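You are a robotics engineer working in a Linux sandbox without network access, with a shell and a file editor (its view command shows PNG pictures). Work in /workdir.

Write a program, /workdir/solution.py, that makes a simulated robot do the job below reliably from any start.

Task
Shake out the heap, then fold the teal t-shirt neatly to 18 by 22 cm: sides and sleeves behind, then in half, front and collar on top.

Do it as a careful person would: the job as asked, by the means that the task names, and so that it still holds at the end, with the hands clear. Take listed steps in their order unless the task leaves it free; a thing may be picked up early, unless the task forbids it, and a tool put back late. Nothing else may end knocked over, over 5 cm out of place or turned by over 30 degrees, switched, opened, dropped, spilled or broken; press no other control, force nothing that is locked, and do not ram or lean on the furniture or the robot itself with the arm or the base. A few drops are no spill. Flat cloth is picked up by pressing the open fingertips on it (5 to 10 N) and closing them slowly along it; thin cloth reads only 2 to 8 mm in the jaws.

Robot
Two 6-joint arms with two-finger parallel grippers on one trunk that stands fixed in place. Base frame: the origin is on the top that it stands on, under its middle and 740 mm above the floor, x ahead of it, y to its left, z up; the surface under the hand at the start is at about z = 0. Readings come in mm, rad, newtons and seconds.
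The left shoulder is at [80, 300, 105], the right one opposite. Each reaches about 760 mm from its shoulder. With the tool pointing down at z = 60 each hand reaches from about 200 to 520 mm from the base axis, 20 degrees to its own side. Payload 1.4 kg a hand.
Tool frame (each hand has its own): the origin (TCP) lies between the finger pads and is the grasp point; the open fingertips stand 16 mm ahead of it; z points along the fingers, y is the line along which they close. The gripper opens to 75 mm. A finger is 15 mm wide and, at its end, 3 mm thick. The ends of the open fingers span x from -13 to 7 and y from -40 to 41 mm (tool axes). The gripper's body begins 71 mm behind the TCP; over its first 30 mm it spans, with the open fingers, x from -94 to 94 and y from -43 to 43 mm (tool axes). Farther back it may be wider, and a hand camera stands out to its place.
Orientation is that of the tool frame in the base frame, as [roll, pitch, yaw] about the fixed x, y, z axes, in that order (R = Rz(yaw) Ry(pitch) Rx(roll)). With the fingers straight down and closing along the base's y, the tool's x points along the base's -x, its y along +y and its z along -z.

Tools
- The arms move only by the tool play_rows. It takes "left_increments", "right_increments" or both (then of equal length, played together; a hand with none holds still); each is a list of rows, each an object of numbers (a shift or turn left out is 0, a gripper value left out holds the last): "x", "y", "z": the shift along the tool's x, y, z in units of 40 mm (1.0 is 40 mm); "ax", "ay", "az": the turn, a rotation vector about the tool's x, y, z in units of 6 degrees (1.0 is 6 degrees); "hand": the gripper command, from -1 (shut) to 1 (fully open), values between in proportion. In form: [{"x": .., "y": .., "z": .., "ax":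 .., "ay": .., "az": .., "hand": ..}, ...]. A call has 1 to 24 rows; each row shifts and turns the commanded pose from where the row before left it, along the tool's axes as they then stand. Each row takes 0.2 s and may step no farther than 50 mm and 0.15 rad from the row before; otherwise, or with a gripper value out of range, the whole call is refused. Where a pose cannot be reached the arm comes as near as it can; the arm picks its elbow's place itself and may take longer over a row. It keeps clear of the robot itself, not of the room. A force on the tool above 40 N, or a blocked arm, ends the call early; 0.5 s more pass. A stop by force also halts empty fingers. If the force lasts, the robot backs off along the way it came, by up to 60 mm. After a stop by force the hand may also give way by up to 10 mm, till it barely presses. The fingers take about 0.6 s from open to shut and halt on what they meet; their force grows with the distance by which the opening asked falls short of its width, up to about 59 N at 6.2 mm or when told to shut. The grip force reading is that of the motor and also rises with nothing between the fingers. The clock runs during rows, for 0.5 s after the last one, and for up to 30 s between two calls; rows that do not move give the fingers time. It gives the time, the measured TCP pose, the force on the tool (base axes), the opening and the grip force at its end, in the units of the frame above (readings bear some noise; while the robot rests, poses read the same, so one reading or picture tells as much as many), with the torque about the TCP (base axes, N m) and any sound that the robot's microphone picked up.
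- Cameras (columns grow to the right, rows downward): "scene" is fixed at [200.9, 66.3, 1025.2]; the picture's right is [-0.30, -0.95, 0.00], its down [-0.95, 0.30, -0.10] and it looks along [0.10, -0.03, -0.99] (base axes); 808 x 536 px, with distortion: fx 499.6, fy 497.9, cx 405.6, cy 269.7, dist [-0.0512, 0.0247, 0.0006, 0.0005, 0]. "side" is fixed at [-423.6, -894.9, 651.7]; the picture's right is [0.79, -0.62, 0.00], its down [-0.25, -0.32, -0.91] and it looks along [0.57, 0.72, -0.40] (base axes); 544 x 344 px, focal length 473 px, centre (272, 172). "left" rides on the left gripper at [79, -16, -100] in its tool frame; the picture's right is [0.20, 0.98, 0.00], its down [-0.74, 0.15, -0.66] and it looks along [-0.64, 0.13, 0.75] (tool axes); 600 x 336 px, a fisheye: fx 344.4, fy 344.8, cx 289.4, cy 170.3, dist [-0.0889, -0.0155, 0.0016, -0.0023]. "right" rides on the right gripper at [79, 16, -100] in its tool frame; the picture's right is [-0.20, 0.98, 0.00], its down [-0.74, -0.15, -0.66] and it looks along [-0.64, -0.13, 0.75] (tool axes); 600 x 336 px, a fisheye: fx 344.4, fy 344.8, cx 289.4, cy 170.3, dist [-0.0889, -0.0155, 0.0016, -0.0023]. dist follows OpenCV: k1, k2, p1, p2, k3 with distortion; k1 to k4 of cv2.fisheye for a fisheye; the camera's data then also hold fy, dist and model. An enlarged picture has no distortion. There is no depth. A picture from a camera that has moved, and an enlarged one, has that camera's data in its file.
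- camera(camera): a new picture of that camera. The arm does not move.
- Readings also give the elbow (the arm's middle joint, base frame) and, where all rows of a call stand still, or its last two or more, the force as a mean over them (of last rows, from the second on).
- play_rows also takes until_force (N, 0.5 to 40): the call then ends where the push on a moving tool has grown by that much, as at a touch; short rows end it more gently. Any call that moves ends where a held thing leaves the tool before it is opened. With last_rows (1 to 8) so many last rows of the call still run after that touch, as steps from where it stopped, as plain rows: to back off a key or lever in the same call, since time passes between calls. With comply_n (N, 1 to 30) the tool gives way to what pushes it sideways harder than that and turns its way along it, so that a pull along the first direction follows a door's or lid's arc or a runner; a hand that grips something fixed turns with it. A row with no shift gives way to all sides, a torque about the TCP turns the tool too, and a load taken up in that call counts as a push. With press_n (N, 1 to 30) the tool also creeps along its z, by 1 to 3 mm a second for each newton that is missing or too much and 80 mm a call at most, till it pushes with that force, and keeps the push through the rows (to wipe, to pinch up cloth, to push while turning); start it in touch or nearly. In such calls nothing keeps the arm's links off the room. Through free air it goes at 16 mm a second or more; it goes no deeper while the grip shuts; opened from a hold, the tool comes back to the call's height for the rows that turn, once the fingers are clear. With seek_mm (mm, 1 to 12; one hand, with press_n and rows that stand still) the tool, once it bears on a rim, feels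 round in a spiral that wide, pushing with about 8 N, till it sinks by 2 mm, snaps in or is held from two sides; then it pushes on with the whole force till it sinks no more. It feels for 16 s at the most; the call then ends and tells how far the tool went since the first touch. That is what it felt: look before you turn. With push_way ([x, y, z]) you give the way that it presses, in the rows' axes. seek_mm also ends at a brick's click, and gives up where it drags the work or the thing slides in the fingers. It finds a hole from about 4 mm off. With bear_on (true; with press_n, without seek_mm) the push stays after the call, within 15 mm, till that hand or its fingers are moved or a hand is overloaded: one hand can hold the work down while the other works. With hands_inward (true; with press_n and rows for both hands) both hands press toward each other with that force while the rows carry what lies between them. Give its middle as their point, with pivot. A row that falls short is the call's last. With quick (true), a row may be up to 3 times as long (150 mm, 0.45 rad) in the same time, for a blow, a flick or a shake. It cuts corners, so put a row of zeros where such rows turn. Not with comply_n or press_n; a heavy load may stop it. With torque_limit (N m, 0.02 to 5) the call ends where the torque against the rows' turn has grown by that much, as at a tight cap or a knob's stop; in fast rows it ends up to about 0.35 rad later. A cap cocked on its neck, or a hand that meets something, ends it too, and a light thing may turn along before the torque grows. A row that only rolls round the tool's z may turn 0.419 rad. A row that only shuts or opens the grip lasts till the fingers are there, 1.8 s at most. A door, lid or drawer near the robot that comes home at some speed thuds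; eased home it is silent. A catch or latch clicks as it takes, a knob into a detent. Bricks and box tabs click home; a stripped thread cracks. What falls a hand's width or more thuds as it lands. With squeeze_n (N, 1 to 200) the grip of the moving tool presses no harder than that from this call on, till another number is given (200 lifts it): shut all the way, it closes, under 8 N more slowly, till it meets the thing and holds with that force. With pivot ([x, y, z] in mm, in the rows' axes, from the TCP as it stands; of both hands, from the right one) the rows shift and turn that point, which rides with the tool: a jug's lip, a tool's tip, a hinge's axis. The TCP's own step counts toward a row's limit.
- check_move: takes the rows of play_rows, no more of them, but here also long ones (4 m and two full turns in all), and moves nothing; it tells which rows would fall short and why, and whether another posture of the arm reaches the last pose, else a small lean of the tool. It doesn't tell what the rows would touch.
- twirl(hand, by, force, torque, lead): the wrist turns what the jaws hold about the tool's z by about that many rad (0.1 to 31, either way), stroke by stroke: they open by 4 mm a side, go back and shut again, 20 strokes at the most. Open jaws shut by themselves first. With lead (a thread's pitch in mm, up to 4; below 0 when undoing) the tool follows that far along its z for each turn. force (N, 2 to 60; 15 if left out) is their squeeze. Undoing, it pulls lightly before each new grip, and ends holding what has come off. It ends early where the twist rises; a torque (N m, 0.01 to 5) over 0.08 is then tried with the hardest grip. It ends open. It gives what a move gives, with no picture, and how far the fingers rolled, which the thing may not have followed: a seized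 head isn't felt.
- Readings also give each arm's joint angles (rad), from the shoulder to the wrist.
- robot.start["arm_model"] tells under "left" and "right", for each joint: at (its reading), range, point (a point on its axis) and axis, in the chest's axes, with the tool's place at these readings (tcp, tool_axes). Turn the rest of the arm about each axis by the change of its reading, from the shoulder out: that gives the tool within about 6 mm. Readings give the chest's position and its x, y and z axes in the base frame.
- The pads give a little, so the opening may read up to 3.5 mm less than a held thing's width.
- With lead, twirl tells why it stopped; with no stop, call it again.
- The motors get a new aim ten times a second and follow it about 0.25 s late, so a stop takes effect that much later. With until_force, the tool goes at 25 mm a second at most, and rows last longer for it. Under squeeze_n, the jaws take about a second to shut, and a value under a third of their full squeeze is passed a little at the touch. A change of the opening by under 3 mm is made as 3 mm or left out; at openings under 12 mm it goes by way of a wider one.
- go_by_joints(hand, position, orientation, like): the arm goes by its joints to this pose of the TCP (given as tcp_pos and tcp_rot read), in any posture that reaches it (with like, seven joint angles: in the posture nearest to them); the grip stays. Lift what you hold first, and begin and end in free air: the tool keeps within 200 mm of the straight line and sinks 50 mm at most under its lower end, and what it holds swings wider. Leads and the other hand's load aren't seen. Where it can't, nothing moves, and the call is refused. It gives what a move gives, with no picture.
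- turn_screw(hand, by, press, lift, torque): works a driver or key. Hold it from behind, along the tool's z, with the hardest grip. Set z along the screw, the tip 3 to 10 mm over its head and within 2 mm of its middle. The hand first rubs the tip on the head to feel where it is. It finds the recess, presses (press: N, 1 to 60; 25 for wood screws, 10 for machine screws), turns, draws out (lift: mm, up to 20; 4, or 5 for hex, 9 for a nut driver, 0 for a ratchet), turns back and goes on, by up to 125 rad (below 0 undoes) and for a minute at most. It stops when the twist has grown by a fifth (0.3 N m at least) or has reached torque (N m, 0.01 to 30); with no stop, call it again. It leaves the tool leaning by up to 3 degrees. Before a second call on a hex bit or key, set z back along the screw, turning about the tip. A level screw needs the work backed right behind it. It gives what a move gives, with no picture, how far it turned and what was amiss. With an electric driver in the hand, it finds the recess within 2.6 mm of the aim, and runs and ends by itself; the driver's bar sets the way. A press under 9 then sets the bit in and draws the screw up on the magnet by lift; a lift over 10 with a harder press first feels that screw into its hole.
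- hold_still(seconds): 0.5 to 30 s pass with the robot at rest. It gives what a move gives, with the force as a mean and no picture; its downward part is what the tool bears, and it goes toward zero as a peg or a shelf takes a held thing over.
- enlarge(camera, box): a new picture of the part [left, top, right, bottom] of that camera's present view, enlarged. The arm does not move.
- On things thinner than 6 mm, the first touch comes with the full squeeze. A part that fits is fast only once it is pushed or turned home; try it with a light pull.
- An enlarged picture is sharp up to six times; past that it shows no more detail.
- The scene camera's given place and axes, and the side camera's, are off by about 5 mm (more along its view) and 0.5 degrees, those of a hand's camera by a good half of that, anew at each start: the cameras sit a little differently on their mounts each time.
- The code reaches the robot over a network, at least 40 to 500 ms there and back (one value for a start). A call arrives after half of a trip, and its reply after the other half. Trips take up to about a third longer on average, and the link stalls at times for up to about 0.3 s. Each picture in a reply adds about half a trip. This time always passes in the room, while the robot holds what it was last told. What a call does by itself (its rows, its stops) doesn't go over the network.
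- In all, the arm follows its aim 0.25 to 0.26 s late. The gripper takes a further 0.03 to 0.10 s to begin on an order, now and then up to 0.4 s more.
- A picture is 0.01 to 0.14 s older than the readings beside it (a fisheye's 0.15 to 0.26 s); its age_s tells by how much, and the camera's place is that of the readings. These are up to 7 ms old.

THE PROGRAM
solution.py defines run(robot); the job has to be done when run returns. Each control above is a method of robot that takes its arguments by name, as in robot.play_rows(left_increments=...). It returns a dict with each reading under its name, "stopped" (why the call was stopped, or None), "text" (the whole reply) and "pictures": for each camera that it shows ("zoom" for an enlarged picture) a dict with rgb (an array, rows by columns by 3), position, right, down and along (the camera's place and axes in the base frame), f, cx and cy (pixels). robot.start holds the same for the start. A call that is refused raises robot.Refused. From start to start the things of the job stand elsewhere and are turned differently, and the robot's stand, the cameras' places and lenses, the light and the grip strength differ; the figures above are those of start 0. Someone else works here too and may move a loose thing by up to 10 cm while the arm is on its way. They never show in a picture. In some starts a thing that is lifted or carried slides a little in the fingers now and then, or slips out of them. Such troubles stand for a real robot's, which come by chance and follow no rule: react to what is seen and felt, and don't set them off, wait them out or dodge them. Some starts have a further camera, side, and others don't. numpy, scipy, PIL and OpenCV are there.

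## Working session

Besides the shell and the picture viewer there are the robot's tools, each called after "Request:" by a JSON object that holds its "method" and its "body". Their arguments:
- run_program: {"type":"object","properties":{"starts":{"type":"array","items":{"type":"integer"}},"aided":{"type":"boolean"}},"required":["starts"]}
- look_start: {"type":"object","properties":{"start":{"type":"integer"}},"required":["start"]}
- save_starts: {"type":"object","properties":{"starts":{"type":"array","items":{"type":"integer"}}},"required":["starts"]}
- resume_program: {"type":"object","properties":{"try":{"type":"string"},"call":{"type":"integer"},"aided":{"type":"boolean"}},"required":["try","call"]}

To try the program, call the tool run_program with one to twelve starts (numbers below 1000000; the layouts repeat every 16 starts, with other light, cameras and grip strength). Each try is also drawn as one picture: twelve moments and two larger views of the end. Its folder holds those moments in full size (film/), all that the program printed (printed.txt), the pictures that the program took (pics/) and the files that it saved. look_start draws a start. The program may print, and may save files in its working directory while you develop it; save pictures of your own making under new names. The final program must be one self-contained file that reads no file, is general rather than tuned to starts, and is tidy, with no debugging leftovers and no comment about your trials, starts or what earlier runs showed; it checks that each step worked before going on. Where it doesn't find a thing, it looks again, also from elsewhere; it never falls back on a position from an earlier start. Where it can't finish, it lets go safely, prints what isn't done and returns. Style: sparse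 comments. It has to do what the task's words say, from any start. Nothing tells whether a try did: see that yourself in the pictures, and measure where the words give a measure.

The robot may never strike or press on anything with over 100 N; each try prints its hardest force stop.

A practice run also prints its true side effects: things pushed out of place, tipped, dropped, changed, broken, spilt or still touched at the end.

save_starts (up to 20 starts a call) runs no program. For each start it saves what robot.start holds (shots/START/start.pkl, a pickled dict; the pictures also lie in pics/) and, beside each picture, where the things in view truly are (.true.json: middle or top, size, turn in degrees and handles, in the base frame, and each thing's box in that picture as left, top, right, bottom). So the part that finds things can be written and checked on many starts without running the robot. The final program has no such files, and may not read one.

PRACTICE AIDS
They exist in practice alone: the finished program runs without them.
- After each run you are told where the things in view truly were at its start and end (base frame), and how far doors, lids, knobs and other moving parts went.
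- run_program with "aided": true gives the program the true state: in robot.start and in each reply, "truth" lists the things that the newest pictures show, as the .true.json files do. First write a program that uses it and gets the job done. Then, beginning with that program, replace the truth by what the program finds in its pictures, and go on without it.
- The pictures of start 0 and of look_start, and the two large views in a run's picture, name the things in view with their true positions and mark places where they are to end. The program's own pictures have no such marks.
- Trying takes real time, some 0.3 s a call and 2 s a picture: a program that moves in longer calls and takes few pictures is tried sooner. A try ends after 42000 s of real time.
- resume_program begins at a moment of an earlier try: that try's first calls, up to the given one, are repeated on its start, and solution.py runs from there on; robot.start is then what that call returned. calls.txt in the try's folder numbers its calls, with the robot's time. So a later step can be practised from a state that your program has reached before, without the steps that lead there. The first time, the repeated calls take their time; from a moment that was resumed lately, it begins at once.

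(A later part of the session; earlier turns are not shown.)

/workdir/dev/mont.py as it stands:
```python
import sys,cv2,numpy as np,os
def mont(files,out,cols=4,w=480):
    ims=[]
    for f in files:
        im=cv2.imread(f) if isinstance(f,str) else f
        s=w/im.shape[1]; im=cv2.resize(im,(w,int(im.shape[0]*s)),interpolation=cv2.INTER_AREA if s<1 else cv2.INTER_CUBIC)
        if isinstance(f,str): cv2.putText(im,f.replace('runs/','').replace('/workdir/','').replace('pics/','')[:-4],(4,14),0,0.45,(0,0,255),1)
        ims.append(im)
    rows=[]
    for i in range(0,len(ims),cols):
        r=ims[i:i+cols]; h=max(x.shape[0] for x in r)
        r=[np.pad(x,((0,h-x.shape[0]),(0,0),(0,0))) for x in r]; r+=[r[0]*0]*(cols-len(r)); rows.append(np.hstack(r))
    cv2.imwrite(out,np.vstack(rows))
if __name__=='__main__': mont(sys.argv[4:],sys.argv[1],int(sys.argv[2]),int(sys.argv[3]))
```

```bash
cd /workdir; for s in 10 13 15 5; do echo "=== $s"; grep -v "^#[0-9]* \[" runs/027_start$s/log.txt | grep -v "pinch\|^ *File\|^ *[~^]" | sed 's/np.float64//g; s/\(\.[0-9][0-9]\)[0-9]*/\1/g' | cut -c1-170; done
```

```text
=== 10
began 04:17:45 /workdir/runs/027_start10 {'high': 64, 'extra': (40, 16), 'short': 6, 'beside': 1}
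#2    v01_take_hold area 27499 print 0 open 0.19 top 97.0 [[169, -168, 2], [195, -113, 1], [197, -53, 1], [231, -204, 1], [222, -130, 61]]
#9    v02_take_tail area 58897 print 0 open 0.4 top 142.0 [[190, -68, 5], [297, 131, 5], [289, 307, 95], [310, 45, 1], [322, 285, 17]]
#18    v03_spread area 49471 print 84 open 0.29 top 117.0 [[444, -222, 47], [368, 11, 8], [472, 217, 63], [358, -24, 1], [485, 181, 3]]
fit 0.75 223.92
#20    v04_regrip area 44988 print 36 open 0.3 top 118.0 [[443, -221, 2], [368, 11, 8], [472, 217, 64], [358, -24, 1], [483, 188, 3]]
#28    v05_spread area 39031 print 10 open 0.27 top 108.0 [[213, -160, 2], [413, -67, 60], [472, 97, 64], [419, -48, 26], [459, 26, 65]]
fit 0.40 107.28
#32    v06_take_tail area 47828 print 9 open 0.34 top 133.0 [[292, -126, 2], [199, 66, 2], [291, 307, 93], [295, 56, 3], [289, 269, 4]]
#40    v07_spread area 54019 print 0 open 0.31 top 101.0 [[444, -227, 55], [369, -21, 7], [472, 216, 59], [362, -48, 1], [494, 167, 2]]
fit 0.75 225.40
#42    v08_regrip area 46219 print 0 open 0.32 top 101.0 [[470, -233, 2], [369, -19, 7], [473, 217, 59], [362, -47, 1], [491, 173, 2]]
#51    v09_spread area 66105 print 0 open 0.44 top 100.0 [[284, -116, 2], [397, 158, 3], [474, 176, 60], [468, -182, 46], [458, 74, 25]]
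fit 0.94 184.79
#53    v10_take_hold area 68349 print 0 open 0.47 top 49.0 [[284, -116, 2], [397, 157, 3], [463, 160, 5], [461, -175, 1], [456, 73, 23]]
    ? arms apart (14, 'row', 24, 'balls', 5, 5)
#61    v11_lay_by_hem area 106009 print 0 open 0.86 top 31.0 [[77, -162, 9], [63, 130, 3], [389, 160, 1], [370, -177, 1], [475, 29, 2]]
    ? arms apart (14, 'row', 0, 'balls', 5, 5)
#63    v12_lay_by_hem area 133114 print 0 open 0.88 top 30.0 [[77, -156, 3], [68, 133, 2], [389, 160, 1], [370, -177, 1], [475, 29, 2]]
flat? [66.7 -9.2] [1.   0.08] 433.00 151.33 7.07 182.69
#65    v13_fold_side area 133118 print 0 open 0.88 top 30.0 [[77, -156, 3], [68, 133, 2], [389, 160, 1], [370, -177, 1], [475, 29, 2]]
frame [66.81 -9.04] [1.   0.08] 432.80
   edge {'left': (182.83), 'right': (150.15)} line {'left': 88.0, 'right': 88.0}
#74    v14_fold_side area 105426 print 6 open 0.7 top 50.0 [[76, -156, 3], [72, 59, 13], [401, 63, 15], [370, -177, 1], [474, 30, 2]]
frame [60.2  -8.61] [1.   0.09] 436.78
   crease left [90. 93. 96. 97. 96. 94. 94. 95. 94. 91. 88. 85. 81. 81. 80. 78.]
   edge {'right': (201.57), 'left': (146.47)} line {'right': (91.37), 'left': (80.0)}
#83    v15_fold_in_half area 76175 print 0 open 0.52 top 50.0 [[63, -51, 8], [68, 48, 13], [398, 61, 15], [361, -15, 24], [472, 29, 2]]
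frame [ 56.7  -12.88] [1.   0.07] 437.45
   crease left [87. 91. 93. 93. 93. 93. 95. 96. 95. 94. 91. 89. 88. 88. 87. 87.]
   crease right [ 90. 102.  91.  93.  94.  93.  92.  92.  90.  90.  88.  88.  89.  91.  89.  86.]
#85    v16_take_strip area 76179 print 0 open 0.52 top 50.0 [[63, -51, 8], [68, 48, 13], [398, 61, 15], [361, -15, 24], [472, 29, 2]]
#92    v17_fold_in_half area 75437 print 0 open 0.52 top 51.0 [[91, -47, 8], [94, 51, 13], [427, 65, 18], [397, -21, 24], [499, 33, 2]]
hem [ 83.22 -10.22] [1.   0.07]
#96    v18_check_packet area 36656 print 978 open 0.29 top 41.0 [[70, -51, 8], [74, 60, 11], [228, 19, 18], [225, -37, 22], [100, 5, 7]]
folded 200.25 224.05 0.97 5385 64.0
Traceback (most recent call last):
<run_path>.Setback: it measures 20.0 by 22.4 cm, or is uneven

=== 13
began 04:17:19 /workdir/runs/027_start13 {'high': 64, 'extra': (40, 16), 'short': 6, 'beside': 0}
#2    v01_take_hold area 25923 print 18 open 0.19 top 97.0 [[231, -157, 2], [251, -101, 1], [248, -40, 1], [296, -187, 1], [280, -114, 61]]
#9    v02_take_tail area 50543 print 0 open 0.36 top 127.0 [[260, -110, 2], [267, 94, 2], [306, 302, 86], [316, -30, 1], [332, 205, 2]]
#17    v03_spread area 54441 print 13 open 0.36 top 91.0 [[450, -227, 57], [373, -55, 6], [487, 212, 53], [348, -69, 1], [468, 151, 5]]
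fit 0.71 228.01
#19    v04_regrip area 54301 print 0 open 0.39 top 91.0 [[466, -225, 5], [374, -52, 6], [489, 214, 52], [350, -69, 1], [465, 157, 2]]
#28    v05_spread area 68570 print 0 open 0.49 top 92.0 [[278, -128, 2], [366, 157, 3], [482, 188, 55], [464, -196, 60], [453, 55, 23]]
fit 0.95 199.49
#30    v06_take_hold area 71588 print 0 open 0.51 top 48.0 [[277, -128, 2], [366, 158, 3], [476, 165, 8], [464, -193, 6], [452, 52, 23]]
    ? arms apart (12, 'row', 23, 'balls', 5, 5)
#38    v07_lay_by_hem area 110136 print 0 open 0.86 top 24.0 [[86, -147, 1], [99, 142, 1], [414, 154, 7], [399, -116, 1], [502, -2, 2]]
    ? arms apart (12, 'row', 0, 'balls', 5, 5)
#40    v08_lay_by_hem area 129915 print 0 open 0.88 top 24.0 [[79, -140, 2], [88, 137, 2], [414, 154, 7], [399, -116, 1], [502, -2, 2]]
flat? [85.88  2.98] [ 1.   -0.02] 430.28 149.26 6.74 172.79
#42    v09_fold_side area 129917 print 0 open 0.88 top 24.0 [[79, -140, 2], [88, 137, 2], [414, 154, 7], [399, -116, 1], [502, -2, 2]]
frame [85.88  2.85] [ 1.   -0.02] 430.29
   edge {'left': (197.33), 'right': (144.80)} line {'left': 88.0, 'right': 88.0}
#51    v10_fold_side area 100620 print 0 open 0.69 top 32.0 [[74, -135, 2], [91, 27, 18], [416, 66, 18], [395, -113, 1], [496, 4, 2]]
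frame [79.17  8.63] [ 1.   -0.02] 430.05
   crease left [ 70.  72.  76.  79.  82.  85.  86.  87.  88.  88.  89.  88.  94.  97. 101. 103.]
   edge {'right': (175.04), 'left': (144.82)} line {'right': (81.80), 'left': (92.0)}
#60    v11_fold_in_half area 73727 print 16 open 0.51 top 40.0 [[88, -65, 14], [103, 44, 18], [411, 67, 18], [409, -65, 16], [496, 3, 2]]
frame [80.74 16.75] [ 1.   -0.02] 427.58
   crease left [73. 80. 87. 91. 92. 94. 93. 92. 91. 91. 89. 89. 90. 91. 91.]
   crease right [94. 90. 82. 77. 87. 88. 90. 90. 90. 90. 89. 90. 90. 92. 92.]
#62    v12_take_strip area 73734 print 14 open 0.51 top 40.0 [[88, -65, 14], [103, 44, 18], [411, 67, 18], [409, -65, 16], [496, 3, 2]]
#69    v13_fold_in_half area 69329 print 0 open 0.51 top 40.0 [[103, -63, 19], [119, 42, 17], [431, 65, 16], [429, -70, 17], [513, -3, 2]]
hem [95.01 14.5 ] [ 1.   -0.02]
    ? arms apart (12, 'row', 19, 'balls', 5, 5)
    ? arms apart (12, 'row', 2, 'balls', 5, 5)
#73    v14_check_packet area 34581 print 477 open 0.29 top 41.0 [[76, -39, 17], [95, 44, 13], [252, 61, 13], [262, -70, 9], [128, 14, 14]]
folded 199.65 228.86 0.92 4796 72.12
=== 15
began 04:17:44 /workdir/runs/027_start15 {'high': 64, 'extra': (40, 16), 'short': 6, 'beside': 0}
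#2    v01_take_hold area 28966 print 0 open 0.19 top 97.0 [[244, -272, 2], [252, -212, 1], [235, -154, 1], [315, -287, 1], [282, -219, 61]]
#9    v02_take_tail area 52489 print 0 open 0.38 top 126.0 [[231, -134, 2], [234, 72, 2], [282, 312, 82], [266, 44, 1], [371, 245, 2]]
#17    v03_spread area 59801 print 0 open 0.35 top 93.0 [[439, -233, 50], [353, -32, 6], [469, 227, 49], [329, -62, 1], [464, 152, 1]]
fit 0.71 226.70
#19    v04_regrip area 55665 print 0 open 0.38 top 93.0 [[479, -249, 10], [353, -32, 5], [469, 227, 49], [329, -62, 1], [464, 153, 1]]
#28    v05_spread area 69515 print 0 open 0.44 top 92.0 [[282, -137, 2], [391, 153, 12], [467, 202, 49], [465, -200, 58], [444, 48, 22]]
fit 0.87 199.02
#30    v06_take_hold area 68954 print 0 open 0.47 top 49.0 [[282, -137, 2], [390, 152, 13], [430, 159, 11], [469, -204, 5], [443, 45, 17]]
#38    v07_lay_by_hem area 104043 print 0 open 0.88 top 22.0 [[88, -156, 6], [91, 153, 19], [388, 179, 1], [389, -123, 1], [495, 12, 2]]
    ? arms apart (13, 'row', 2, 'balls', 5, 5)
#40    v08_lay_by_hem area 133544 print 0 open 0.9 top 22.0 [[80, -151, 4], [83, 154, 13], [389, 179, 1], [389, -123, 1], [495, 12, 2]]
flat? [79.89 -3.43] [1.   0.03] 428.08 153.46 6.60 185.46
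#42    v09_fold_side area 133541 print 0 open 0.9 top 22.0 [[80, -151, 4], [83, 154, 13], [389, 179, 1], [389, -123, 1], [495, 12, 2]]
frame [79.89 -3.42] [1.   0.03] 428.08
   edge {'left': (202.71), 'right': (155.16)} line {'left': 88.0, 'right': 88.0}
#51    v10_fold_side area 103222 print 0 open 0.71 top 38.0 [[72, -149, 3], [79, 29, 22], [387, 47, 23], [385, -120, 1], [489, 19, 2]]
frame [70.41  0.28] [1.   0.04] 431.87
   crease left [82. 82. 83. 85. 87. 89. 90. 90. 91. 91. 90. 90. 89. 88. 85. 82.]
   edge {'right': (186.97), 'left': (146.41)} line {'right': (86.52), 'left': (90.06)}
#60    v11_fold_in_half area 72247 print 0 open 0.5 top 45.0 [[71, -44, 13], [77, 17, 20], [383, 40, 23], [382, -59, 19], [485, 15, 2]]
frame [69.07 -9.53] [1.   0.05] 429.12
   crease left [82. 81. 83. 85. 87. 87. 88. 89. 90. 90. 89. 88. 88. 88. 86.]
   crease right [84. 84. 83. 85. 87. 87. 88. 88. 89. 88. 86. 86. 88. 91. 91.]
#62    v12_take_strip area 72247 print 0 open 0.5 top 45.0 [[71, -44, 13], [77, 17, 20], [383, 40, 23], [382, -59, 19], [485, 15, 2]]
#69    v13_fold_in_half area 71469 print 0 open 0.5 top 42.0 [[85, -41, 13], [91, 19, 20], [402, 41, 23], [403, -58, 20], [505, 15, 2]]
hem [82.98 -7.34] [1.   0.04]
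    ? arms apart (6, 'row', 20, 'balls', 5, 5)
    ? arms apart (8, 'row', 17, 'balls', 5, 5)
    ? arms apart (6, 'row', 2, 'balls', 5, 5)
#73    v14_check_packet area 36870 print 1376 open 0.28 top 41.0 [[66, -44, 13], [64, 30, 20], [219, 41, 16], [226, -79, 11], [110, 0, 9]]
folded 187.96 231.04 0.97 4366 63.03
=== 5
began 04:17:22 /workdir/runs/027_start5 {'high': 64, 'extra': (40, 16), 'short': 6, 'beside': 0}
#2    v01_take_hold area 25435 print 0 open 0.19 top 97.0 [[129, -137, 2], [125, -77, 1], [96, -23, 1], [201, -137, 1], [156, -78, 61]]
#9    v02_take_tail area 51995 print 0 open 0.35 top 134.0 [[206, -108, 2], [245, 84, 1], [275, 311, 76], [299, 70, 1], [345, 253, 10]]
#18    v03_spread area 44590 print 0 open 0.31 top 107.0 [[447, -235, 52], [372, -37, 7], [466, 224, 38], [374, -51, 1], [493, 168, 2]]
fit 0.64 237.76
#22    v04_take_tail area 49427 print 0 open 0.36 top 115.0 [[267, -308, 103], [282, -187, 2], [265, 144, 6], [410, -60, 2], [214, 83, 28]]
#30    v05_spread area 40576 print 0 open 0.27 top 77.0 [[450, -228, 54], [389, -35, 2], [447, 222, 49], [451, 37, 1], [439, 188, 19]]
fit 0.61 229.58
#34    v06_take_tail area 52076 print 3982 open 0.36 top 113.0 [[333, -140, 4], [301, 85, 2], [258, 305, 92], [204, -100, 14], [276, 130, 2]]
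#42    v07_spread area 71856 print 6548 open 0.46 top 85.0 [[453, -225, 56], [410, -38, 1], [447, 220, 45], [273, -112, 2], [364, 132, 2]]
fit 0.75 228.39
#44    v08_regrip area 72751 print 5791 open 0.5 top 73.0 [[487, -248, 8], [410, -38, 1], [448, 220, 45], [273, -112, 2], [364, 132, 2]]
#53    v09_spread area 76000 print 0 open 0.49 top 77.0 [[297, -164, 2], [295, 136, 12], [452, 218, 48], [464, -223, 43], [435, 12, 20]]
fit 0.96 226.21
#55    v10_take_hold area 82619 print 0 open 0.58 top 43.0 [[297, -164, 2], [295, 136, 12], [486, 238, 13], [475, -227, 5], [434, 11, 20]]
#63    v11_lay_by_hem area 112026 print 0 open 0.88 top 26.0 [[80, -162, 6], [79, 148, 8], [391, 158, 1], [374, -130, 1], [484, 9, 2]]
#65    v12_lay_by_hem area 135206 print 0 open 0.92 top 25.0 [[71, -161, 2], [67, 147, 9], [391, 158, 1], [374, -130, 1], [485, 9, 2]]
flat? [67.3   3.24] [1.   0.01] 430.96 154.87 5.71 185.60
#67    v13_fold_side area 135197 print 0 open 0.92 top 25.0 [[71, -161, 2], [67, 147, 9], [391, 158, 1], [374, -130, 1], [485, 9, 2]]
frame [67.22  3.41] [1.   0.01] 430.14
   edge {'left': (188.53), 'right': (150.96)} line {'left': 88.0, 'right': 88.0}
#76    v14_fold_side area 100089 print 0 open 0.69 top 41.0 [[71, -164, 4], [105, 97, 13], [409, 24, 25], [374, -130, 1], [484, 12, 2]]
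frame [61.84  5.23] [1.   0.01] 434.47
   crease left [87. 94. 74. 73. 74. 73. 73. 73. 74. 73. 72. 72. 71. 71. 71. 69.]
   edge {'right': (186.45), 'left': (149.74)} line {'right': (92.0), 'left': (92.0)}
#85    v15_fold_in_half area 70225 print 0 open 0.49 top 37.0 [[63, -38, 24], [103, 91, 14], [405, 19, 24], [374, -75, 18], [477, 6, 2]]
frame [58. -6.] [1. 0.] 431.0
   crease left [ 94. 100.  81.  82.  81.  81.  81.  82.  83.  82.  82.  82.  81.  82.  82.  80.]
   crease right [85. 85. 83. 81. 81. 82. 82. 82. 81. 81. 81. 82. 84. 85. 86. 86.]
#87    v16_take_strip area 70213 print 0 open 0.49 top 37.0 [[63, -38, 24], [103, 91, 14], [405, 19, 24], [374, -75, 18], [477, 6, 2]]
#94    v17_fold_in_half area 68374 print 0 open 0.49 top 33.0 [[94, -42, 24], [129, 87, 14], [439, 24, 23], [413, -73, 19], [509, 12, 2]]
hem [ 87.11 -10.03] [1.   0.02]
    ? arms apart (10, 'row', 20, 'balls', 5, 5)
    ? arms apart (12, 'row', 17, 'balls', 5, 5)
    ? arms apart (10, 'row', 2, 'balls', 5, 5)
#98    v18_check_packet area 32402 print 672 open 0.27 top 41.0 [[73, -34, 21], [107, 89, 14], [242, 8, 15], [227, -90, 12], [119, 8, 7]]
folded 189.0 228.0 0.89 3795 69.0
```

```bash
cd /workdir; python3 dev/top.py /tmp/m.png 4 $(for s in 10 13 15 5; do ls runs/027_start$s/v*fold_side.pkl | tail -1; done) $(for s in 10 13 15 5; do ls runs/027_start$s/v*take_strip.pkl | tail -1; done) $(for s in 10 13 15 5; do ls runs/027_start$s/v*check_packet.pkl | tail -1; done); python3 -c "
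import cv2;i=cv2.imread('/tmp/m.png');cv2.imwrite('/tmp/m.png',cv2.resize(i,None,fx=.85,fy=.85,interpolation=cv2.INTER_AREA))"
```

```text
(no output)
```

View /tmp/m.png

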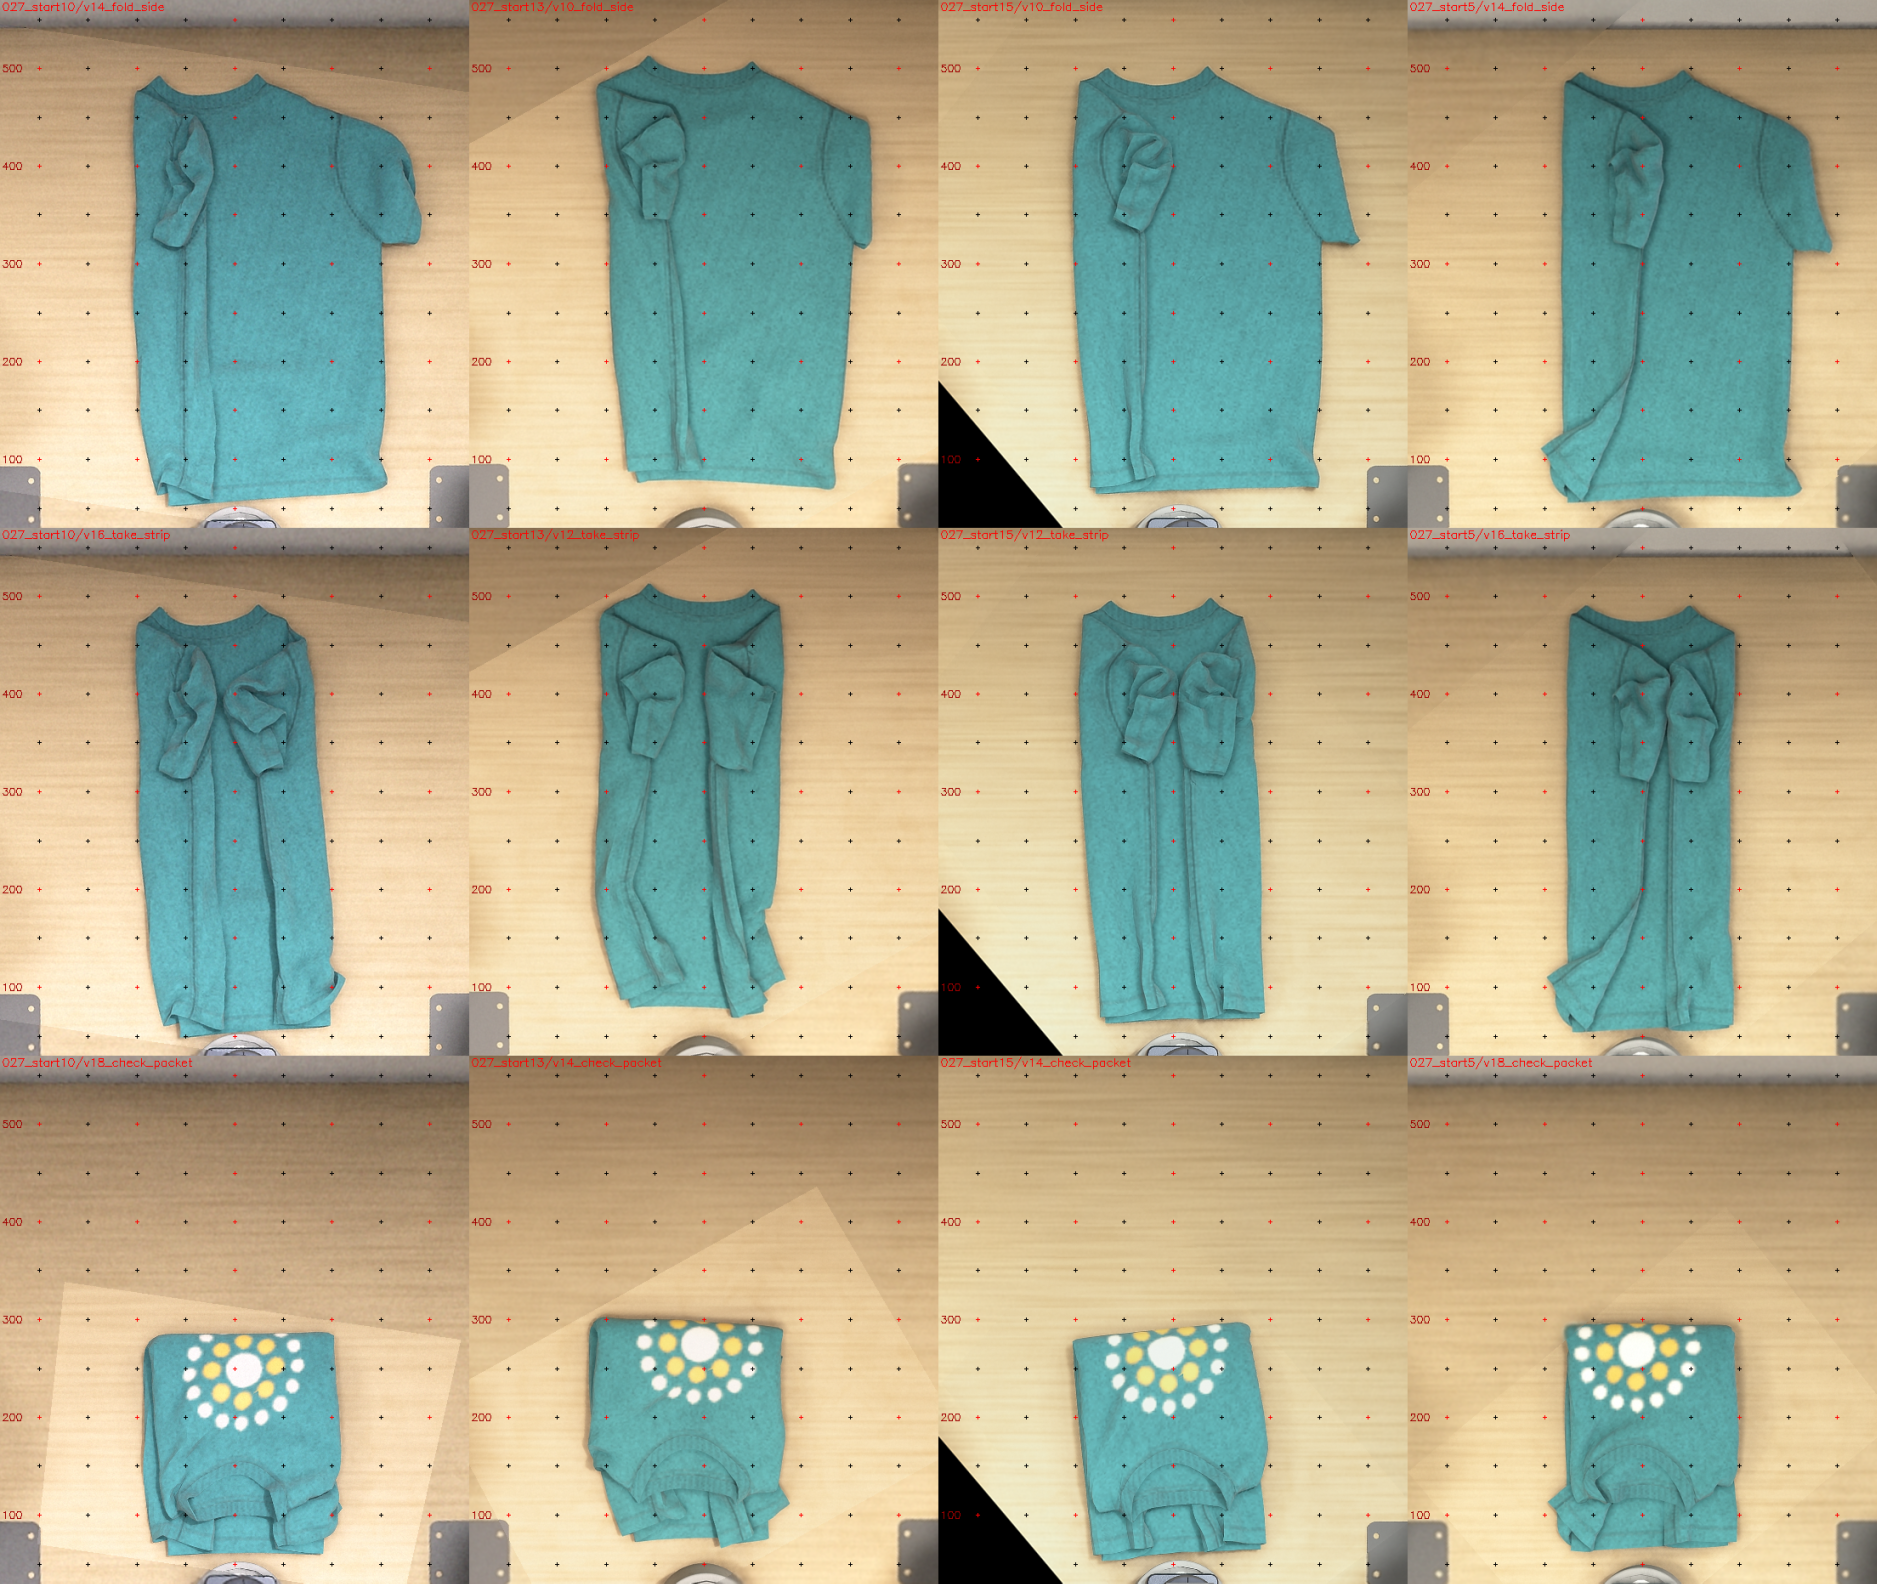

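```bash
cd /workdir; for s in 2 18 3 19; do echo "=== $s"; grep -v "^#[0-9]* \[" runs/027_start$s/log.txt | grep -v "^ *File\|^ *[~^]" | sed 's/np.float64//g; s/\(\.[0-9][0-9]\)[0-9]*/\1/g; s/ fingers.*//' | cut -c1-170 | sed '/^Traceback/,$d'; done;  python3 dev/mont.py /tmp/m2.png 6 320 runs/027_start2/v*.jpg runs/027_start18/v*.jpg; python3 dev/mont.py /tmp/m3.png 6 320 runs/027_start3/v*.jpg runs/027_start19/v*.jpg
```

```text
=== 2
began 04:17:21 /workdir/runs/027_start2 {'high': 64, 'extra': (40, 16), 'short': 6, 'beside': 0}
#2    v01_take_hold area 26370 print 1 open 0.19 top 97.0 [[201, 117, 2], [168, 66, 1], [158, 7, 1], [144, 161, 1], [144, 86, 61]]
    pinch left [144.91   8.3 ] closing -47
#9    v02_take_tail area 43699 print 0 open 0.31 top 131.0 [[306, -113, 9], [291, 13, 27], [281, 302, 92], [233, -33, 1], [266, 210, 3]]
    pinch right [301.83 -89.42] closing -169
#18    v03_spread area 55274 print 78 open 0.37 top 94.0 [[347, -247, 63], [250, -4, 15], [346, 226, 53], [185, -75, 4], [286, 164, 2]]
fit 0.73 239.66
#20    v04_regrip area 53385 print 85 open 0.38 top 95.0 [[348, -218, 4], [248, 2, 15], [348, 229, 52], [189, -74, 5], [278, 172, 2]]
    pinch right [199.77 -73.71] closing 129
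   ! ['stopped in row 7 (right hand): the held thing left the tool; the commanded pose is now the measured one']
setback: a move ended early: stopped in row 7 (right hand): the held thing left the tool; the commanded pose is now the measured one
#30    v05_take_tail area 44651 print 249 open 0.32 top 135.0 [[279, -117, 2], [307, 15, 14], [282, 302, 92], [217, -40, 1], [279, 204, 7]]
    pinch right [284.36 -99.32] closing -170
#38    v06_spread area 61196 print 778 open 0.42 top 97.0 [[356, -239, 61], [382, -86, 35], [349, 218, 56], [166, -69, 2], [272, 167, 2]]
fit 0.72 229.86
#40    v07_regrip area 62402 print 981 open 0.44 top 97.0 [[370, -222, 3], [400, -71, 11], [349, 218, 55], [166, -69, 2], [271, 168, 2]]
    pinch right [192.77  34.34] closing 74
#53    v08_spread area 69574 print 64 open 0.47 top 94.0 [[252, -151, 2], [212, 142, 7], [350, 139, 53], [289, -177, 5], [295, -11, 30]]
fit 0.93 153.25
#55    v09_take_hold area 74577 print 172 open 0.51 top 65.0 [[252, -151, 2], [212, 142, 7], [376, 148, 1], [289, -176, 3], [297, -5, 6]]
    pinch left [172.22 130.  ] closing 45
    pinch right [ 196.22 -151.  ] closing 135
#63    v10_lay_by_hem area 88982 print 0 open 0.72 top 39.0 [[152, -154, 1], [116, 147, 5], [269, 174, 1], [349, -194, 5], [424, 40, -25]]
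#65    v11_lay_by_hem area 105765 print 0 open 0.73 top 38.0 [[147, -152, 2], [125, 147, 5], [270, 175, 1], [335, -197, 6], [422, 32, -21]]
flat? [ 85.67 -12.01] [0.99 0.12] 428.0 149.37 25.54 155.04
#67    v12_take_hold area 105762 print 0 open 0.73 top 38.0 [[147, -152, 2], [125, 147, 5], [270, 175, 1], [335, -197, 6], [422, 32, -21]]
    pinch left [ 98.08 138.71] closing -118
    pinch right [ 106.61 -144.53] closing 138
    ? room left 6 [155.65 220.1  109.  ] -0.0
   ! ["left hand out of reach, approached as far as the arm can: row 3 (row 3: the arm would meet the robot's body; short by 13.0 mm and 0.0 rad)"]
setback: a move ended early: left hand out of reach, approached as far as the arm can: row 3
#73    v13_take_hold area 105766 print 0 open 0.73 top 38.0 [[147, -152, 2], [125, 147, 5], [270, 175, 1], [335, -197, 6], [422, 32, -21]]
    pinch left [ 98.08 138.71] closing -118
    pinch right [ 105.61 -143.78] closing 138
    ? room left 6 [155.65 220.1  109.  ] -0.0
   ! ["left hand out of reach, approached as far as the arm can: row 2 (row 2: the arm would meet the robot's body; short by 8.0 mm and 0.01 rad)"]
    ? room left 5 [154.61 220.17 126.5 ] -0.01
setback: a move ended early: left hand out of reach, approached as far as the arm can: row 2
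#79    v14_take_hold area 105774 print 0 open 0.73 top 38.0 [[147, -152, 2], [125, 147, 5], [270, 175, 1], [335, -197, 6], [422, 32, -21]]
    pinch left [ 106.11 -150.08] closing -37
=== 18
began 04:17:21 /workdir/runs/027_start18 {'high': 64, 'extra': (40, 16), 'short': 6, 'beside': 0}
#2    v01_take_hold area 25938 print 187 open 0.19 top 97.0 [[201, 117, 2], [168, 66, 1], [158, 7, 1], [144, 161, 1], [144, 86, 61]]
    pinch left [141.83   6.33] closing -41
#9    v02_take_tail area 40496 print 46 open 0.31 top 134.0 [[288, -119, 2], [305, 15, 13], [274, 305, 90], [227, -27, 5], [267, 212, 3]]
    pinch right [285.18 -97.19] closing -172
#17    v03_spread area 46843 print 0 open 0.38 top 94.0 [[349, -240, 60], [226, -8, 9], [342, 222, 51], [169, -64, 3], [277, 169, 2]]
fit 0.75 231.29
#19    v04_regrip area 53873 print 0 open 0.42 top 95.0 [[416, -220, -8], [224, -6, 8], [343, 223, 50], [169, -64, 3], [274, 172, 2]]
    pinch right [178.02 -69.02] closing 127
#30    v05_spread area 66039 print 159 open 0.49 top 94.0 [[214, -159, 6], [207, 160, 1], [345, 200, 50], [341, -201, 30], [297, 52, 19]]
fit 0.99 206.50
#32    v06_take_hold area 71803 print 212 open 0.56 top 55.0 [[215, -159, 6], [207, 160, 1], [375, 214, 1], [352, -191, 1], [297, 52, 6]]
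    pinch left [170.13 144.87] closing 45
    pinch right [ 185.   -136.11] closing 135
#40    v07_lay_by_hem area 94183 print 0 open 0.79 top 29.0 [[112, -163, 1], [133, 150, 1], [299, 210, 1], [331, -191, 2], [424, 21, -24]]
#42    v08_lay_by_hem area 106039 print 0 open 0.8 top 29.0 [[102, -162, 2], [134, 147, 1], [299, 210, 1], [332, -191, 2], [421, 21, -26]]
setback: the shirt's edge is not to be seen
#45    v09_take_hold area 106007 print 0 open 0.8 top 29.0 [[102, -162, 2], [134, 147, 1], [299, 210, 1], [332, -191, 2], [421, 21, -26]]
    pinch left [ 97.56 136.57] closing 59
    pinch right [  94.56 -140.61] closing 135
    ? room left 3 [161.7  227.71 111.67] -0.0
    ? room right 3 [ 159.7  -230.41  111.67] -0.03
    ? room left 5 [160.51 227.42 128.33] -0.01
   ! ['left hand out of reach, approached as far as the arm can: row 6 (row 6: joint 4 at its end (1 is at the shoulder); short by 21.0 mm and 0.10 rad)']
setback: a move ended early: left hand out of reach, approached as far as the arm can: row 6
#57    v10_take_hold area 108054 print 0 open 0.8 top 29.0 [[106, -157, 2], [111, 141, 2], [285, 212, 1], [331, -191, 2], [423, 27, -18]]
    pinch left [ 82.08 132.99] closing 47
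    pinch right [  90.7  -135.45] closing 138
    ? room left 3 [151.38 225.33 111.67] -0.07
    ? room right 3 [ 157.13 -226.96  111.67] -0.03
   ! ["left hand out of reach, approached as far as the arm can: row 4 (row 4: the arm would meet the robot's body; short by 7.0 mm and 0.0 rad)"]
   ! ["left hand out of reach, approached as far as the arm can: row 1 (row 1: the arm would meet the robot's body; short by 8.0 mm and 0.0 rad)"]
   ! ['stopped in row 2 (left hand): the force on the tool passed its limit at 44 N (the readings are from after the stop); the commanded pose is now the measured one']
    ? room left 0 [ 90.49 145.69  10.24] -0.03
    ? room left 5 [156.99 233.8  128.33] -0.08
    ? room right 5 [ 158.04 -222.74  128.33] -0.0
setback: a move ended early: stopped in row 2 (left hand): the force on the tool passed its limit at 44 N (the readings are from after the stop); the commanded pose is no
#66    v11_take_hold area 106843 print 0 open 0.79 top 29.0 [[93, -155, 2], [129, 142, 2], [286, 212, 2], [319, -192, 2], [421, 22, -14]]
    pinch left [278.77 194.1 ] closing 7
#73    v12_take_tail area 44796 print 0 open 0.39 top 115.0 [[132, -56, 10], [284, 158, 1], [262, 302, 95], [344, -51, 1], [309, 165, 2]]
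    pinch right [148.64 -43.98] closing 132
=== 3
began 04:17:18 /workdir/runs/027_start3 {'high': 64, 'extra': (40, 16), 'short': 6, 'beside': 0}
#2    v01_take_hold area 25814 print 0 open 0.19 top 97.0 [[152, -131, 2], [171, -74, 1], [165, -13, 1], [218, -159, 1], [200, -87, 61]]
    pinch left [178.55 -11.4 ] closing -34
#9    v02_take_tail area 57528 print 0 open 0.39 top 138.0 [[212, -99, 2], [279, 107, 2], [292, 309, 97], [307, 9, 3], [342, 253, 12]]
    pinch right [214.77 -74.34] closing 170
#17    v03_spread area 45578 print 59 open 0.29 top 111.0 [[433, -220, 56], [374, -22, 7], [475, 214, 62], [363, -24, 1], [489, 167, 2]]
fit 0.69 221.42
#19    v04_regrip area 41576 print 0 open 0.3 top 111.0 [[449, -231, 2], [375, -22, 7], [475, 214, 62], [363, -24, 1], [491, 172, 2]]
    pinch right [368.39 -29.55] closing 110
#28    v05_spread area 41745 print 87 open 0.28 top 105.0 [[320, -197, 8], [470, -161, 66], [477, 158, 62], [458, -165, 57], [450, 84, 20]]
fit 0.65 168.40
#32    v06_take_tail area 64677 print 0 open 0.44 top 130.0 [[236, -103, 2], [291, 97, 4], [293, 308, 93], [316, -15, 3], [329, 241, 3]]
    pinch right [238.45 -89.14] closing 173
#40    v07_spread area 47406 print 0 open 0.31 top 100.0 [[443, -223, 59], [376, -32, 10], [474, 215, 56], [356, -42, 1], [494, 166, 6]]
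fit 0.73 225.19
#42    v08_regrip area 47686 print 0 open 0.33 top 101.0 [[495, -235, 15], [376, -32, 10], [475, 215, 56], [356, -42, 1], [492, 167, 7]]
    pinch right [399.37  57.32] closing -117
setback: the right hand holds no cloth
#50    v09_take_tail area 56197 print 0 open 0.39 top 128.0 [[238, -117, 7], [245, 79, 10], [288, 309, 88], [269, 13, 1], [351, 253, 2]]
    pinch right [ 252.6  -101.28] closing -171
#58    v10_spread area 52584 print 134 open 0.32 top 99.0 [[450, -217, 56], [392, -59, 8], [470, 214, 53], [351, -56, 1], [477, 165, 2]]
fit 0.72 224.62
#60    v11_regrip area 51012 print 0 open 0.36 top 99.0 [[462, -220, 2], [397, -56, 9], [470, 214, 53], [352, -56, 1], [473, 171, 2]]
    pinch right [356.27 -59.38] closing 124
=== 19
began 04:17:21 /workdir/runs/027_start19 {'high': 64, 'extra': (40, 16), 'short': 6, 'beside': 1}
#2    v01_take_hold area 27389 print 0 open 0.19 top 97.0 [[152, -131, 2], [171, -74, 1], [165, -13, 1], [218, -159, 1], [200, -87, 61]]
    pinch left [183.61 -10.43] closing -34
#9    v02_take_tail area 52827 print 40 open 0.34 top 142.0 [[227, -89, 10], [227, 100, 2], [294, 314, 92], [299, 87, 1], [295, 277, 15]]
    pinch right [231.34 -66.27] closing 171
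#18    v03_spread area 58368 print 0 open 0.31 top 114.0 [[449, -226, 61], [358, -28, 17], [477, 224, 59], [357, -15, 1], [465, 172, 2]]
fit 0.63 230.01
#20    v04_regrip area 51283 print 0 open 0.32 top 114.0 [[457, -232, 4], [360, -27, 20], [477, 225, 59], [357, -15, 1], [463, 182, 2]]
    pinch right [388.34  82.26] closing -103
#29    v05_spread area 48971 print 0 open 0.32 top 104.0 [[237, -70, 2], [398, 74, 2], [479, 110, 59], [399, -48, 31], [471, -3, 65]]
fit 0.45 121.02
#31    v06_regrip area 47292 print 51 open 0.32 top 104.0 [[237, -70, 2], [397, 74, 2], [480, 111, 58], [403, -46, 33], [446, 19, 50]]
    pinch right [230.08 -68.8 ] closing 115
#42    v07_spread area 44050 print 0 open 0.27 top 103.0 [[471, -212, 55], [384, -10, 2], [479, 212, 58], [419, 4, 1], [476, 121, 75]]
fit 0.69 220.78
#46    v08_take_tail area 51494 print 0 open 0.35 top 106.0 [[285, -306, 85], [253, -149, 2], [289, 146, 6], [294, -142, 1], [333, 64, 2]]
    pinch left [289.45 124.41] closing -21
#54    v09_spread area 54897 print 0 open 0.34 top 84.0 [[468, -221, 49], [361, -27, 5], [445, 230, 55], [348, -87, 1], [430, 144, 2]]
fit 0.68 231.37
#56    v10_regrip area 56424 print 0 open 0.38 top 84.0 [[450, -208, 10], [360, -25, 5], [446, 230, 56], [351, -88, 1], [419, 149, 2]]
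    pinch right [359.55 -91.45] closing 131
#66    v11_spread area 78941 print 0 open 0.47 top 76.0 [[286, -114, 9], [335, 170, 2], [446, 223, 55], [459, -220, 56], [455, 27, 18]]
fit 0.96 224.87
#68    v12_take_hold area 76799 print 0 open 0.5 top 50.0 [[286, -116, 8], [335, 170, 2], [454, 231, 9], [461, -213, 9], [451, 31, 18]]
    pinch left [350.9  155.98] closing 35
    pinch right [ 308.65 -107.63] closing 125
```

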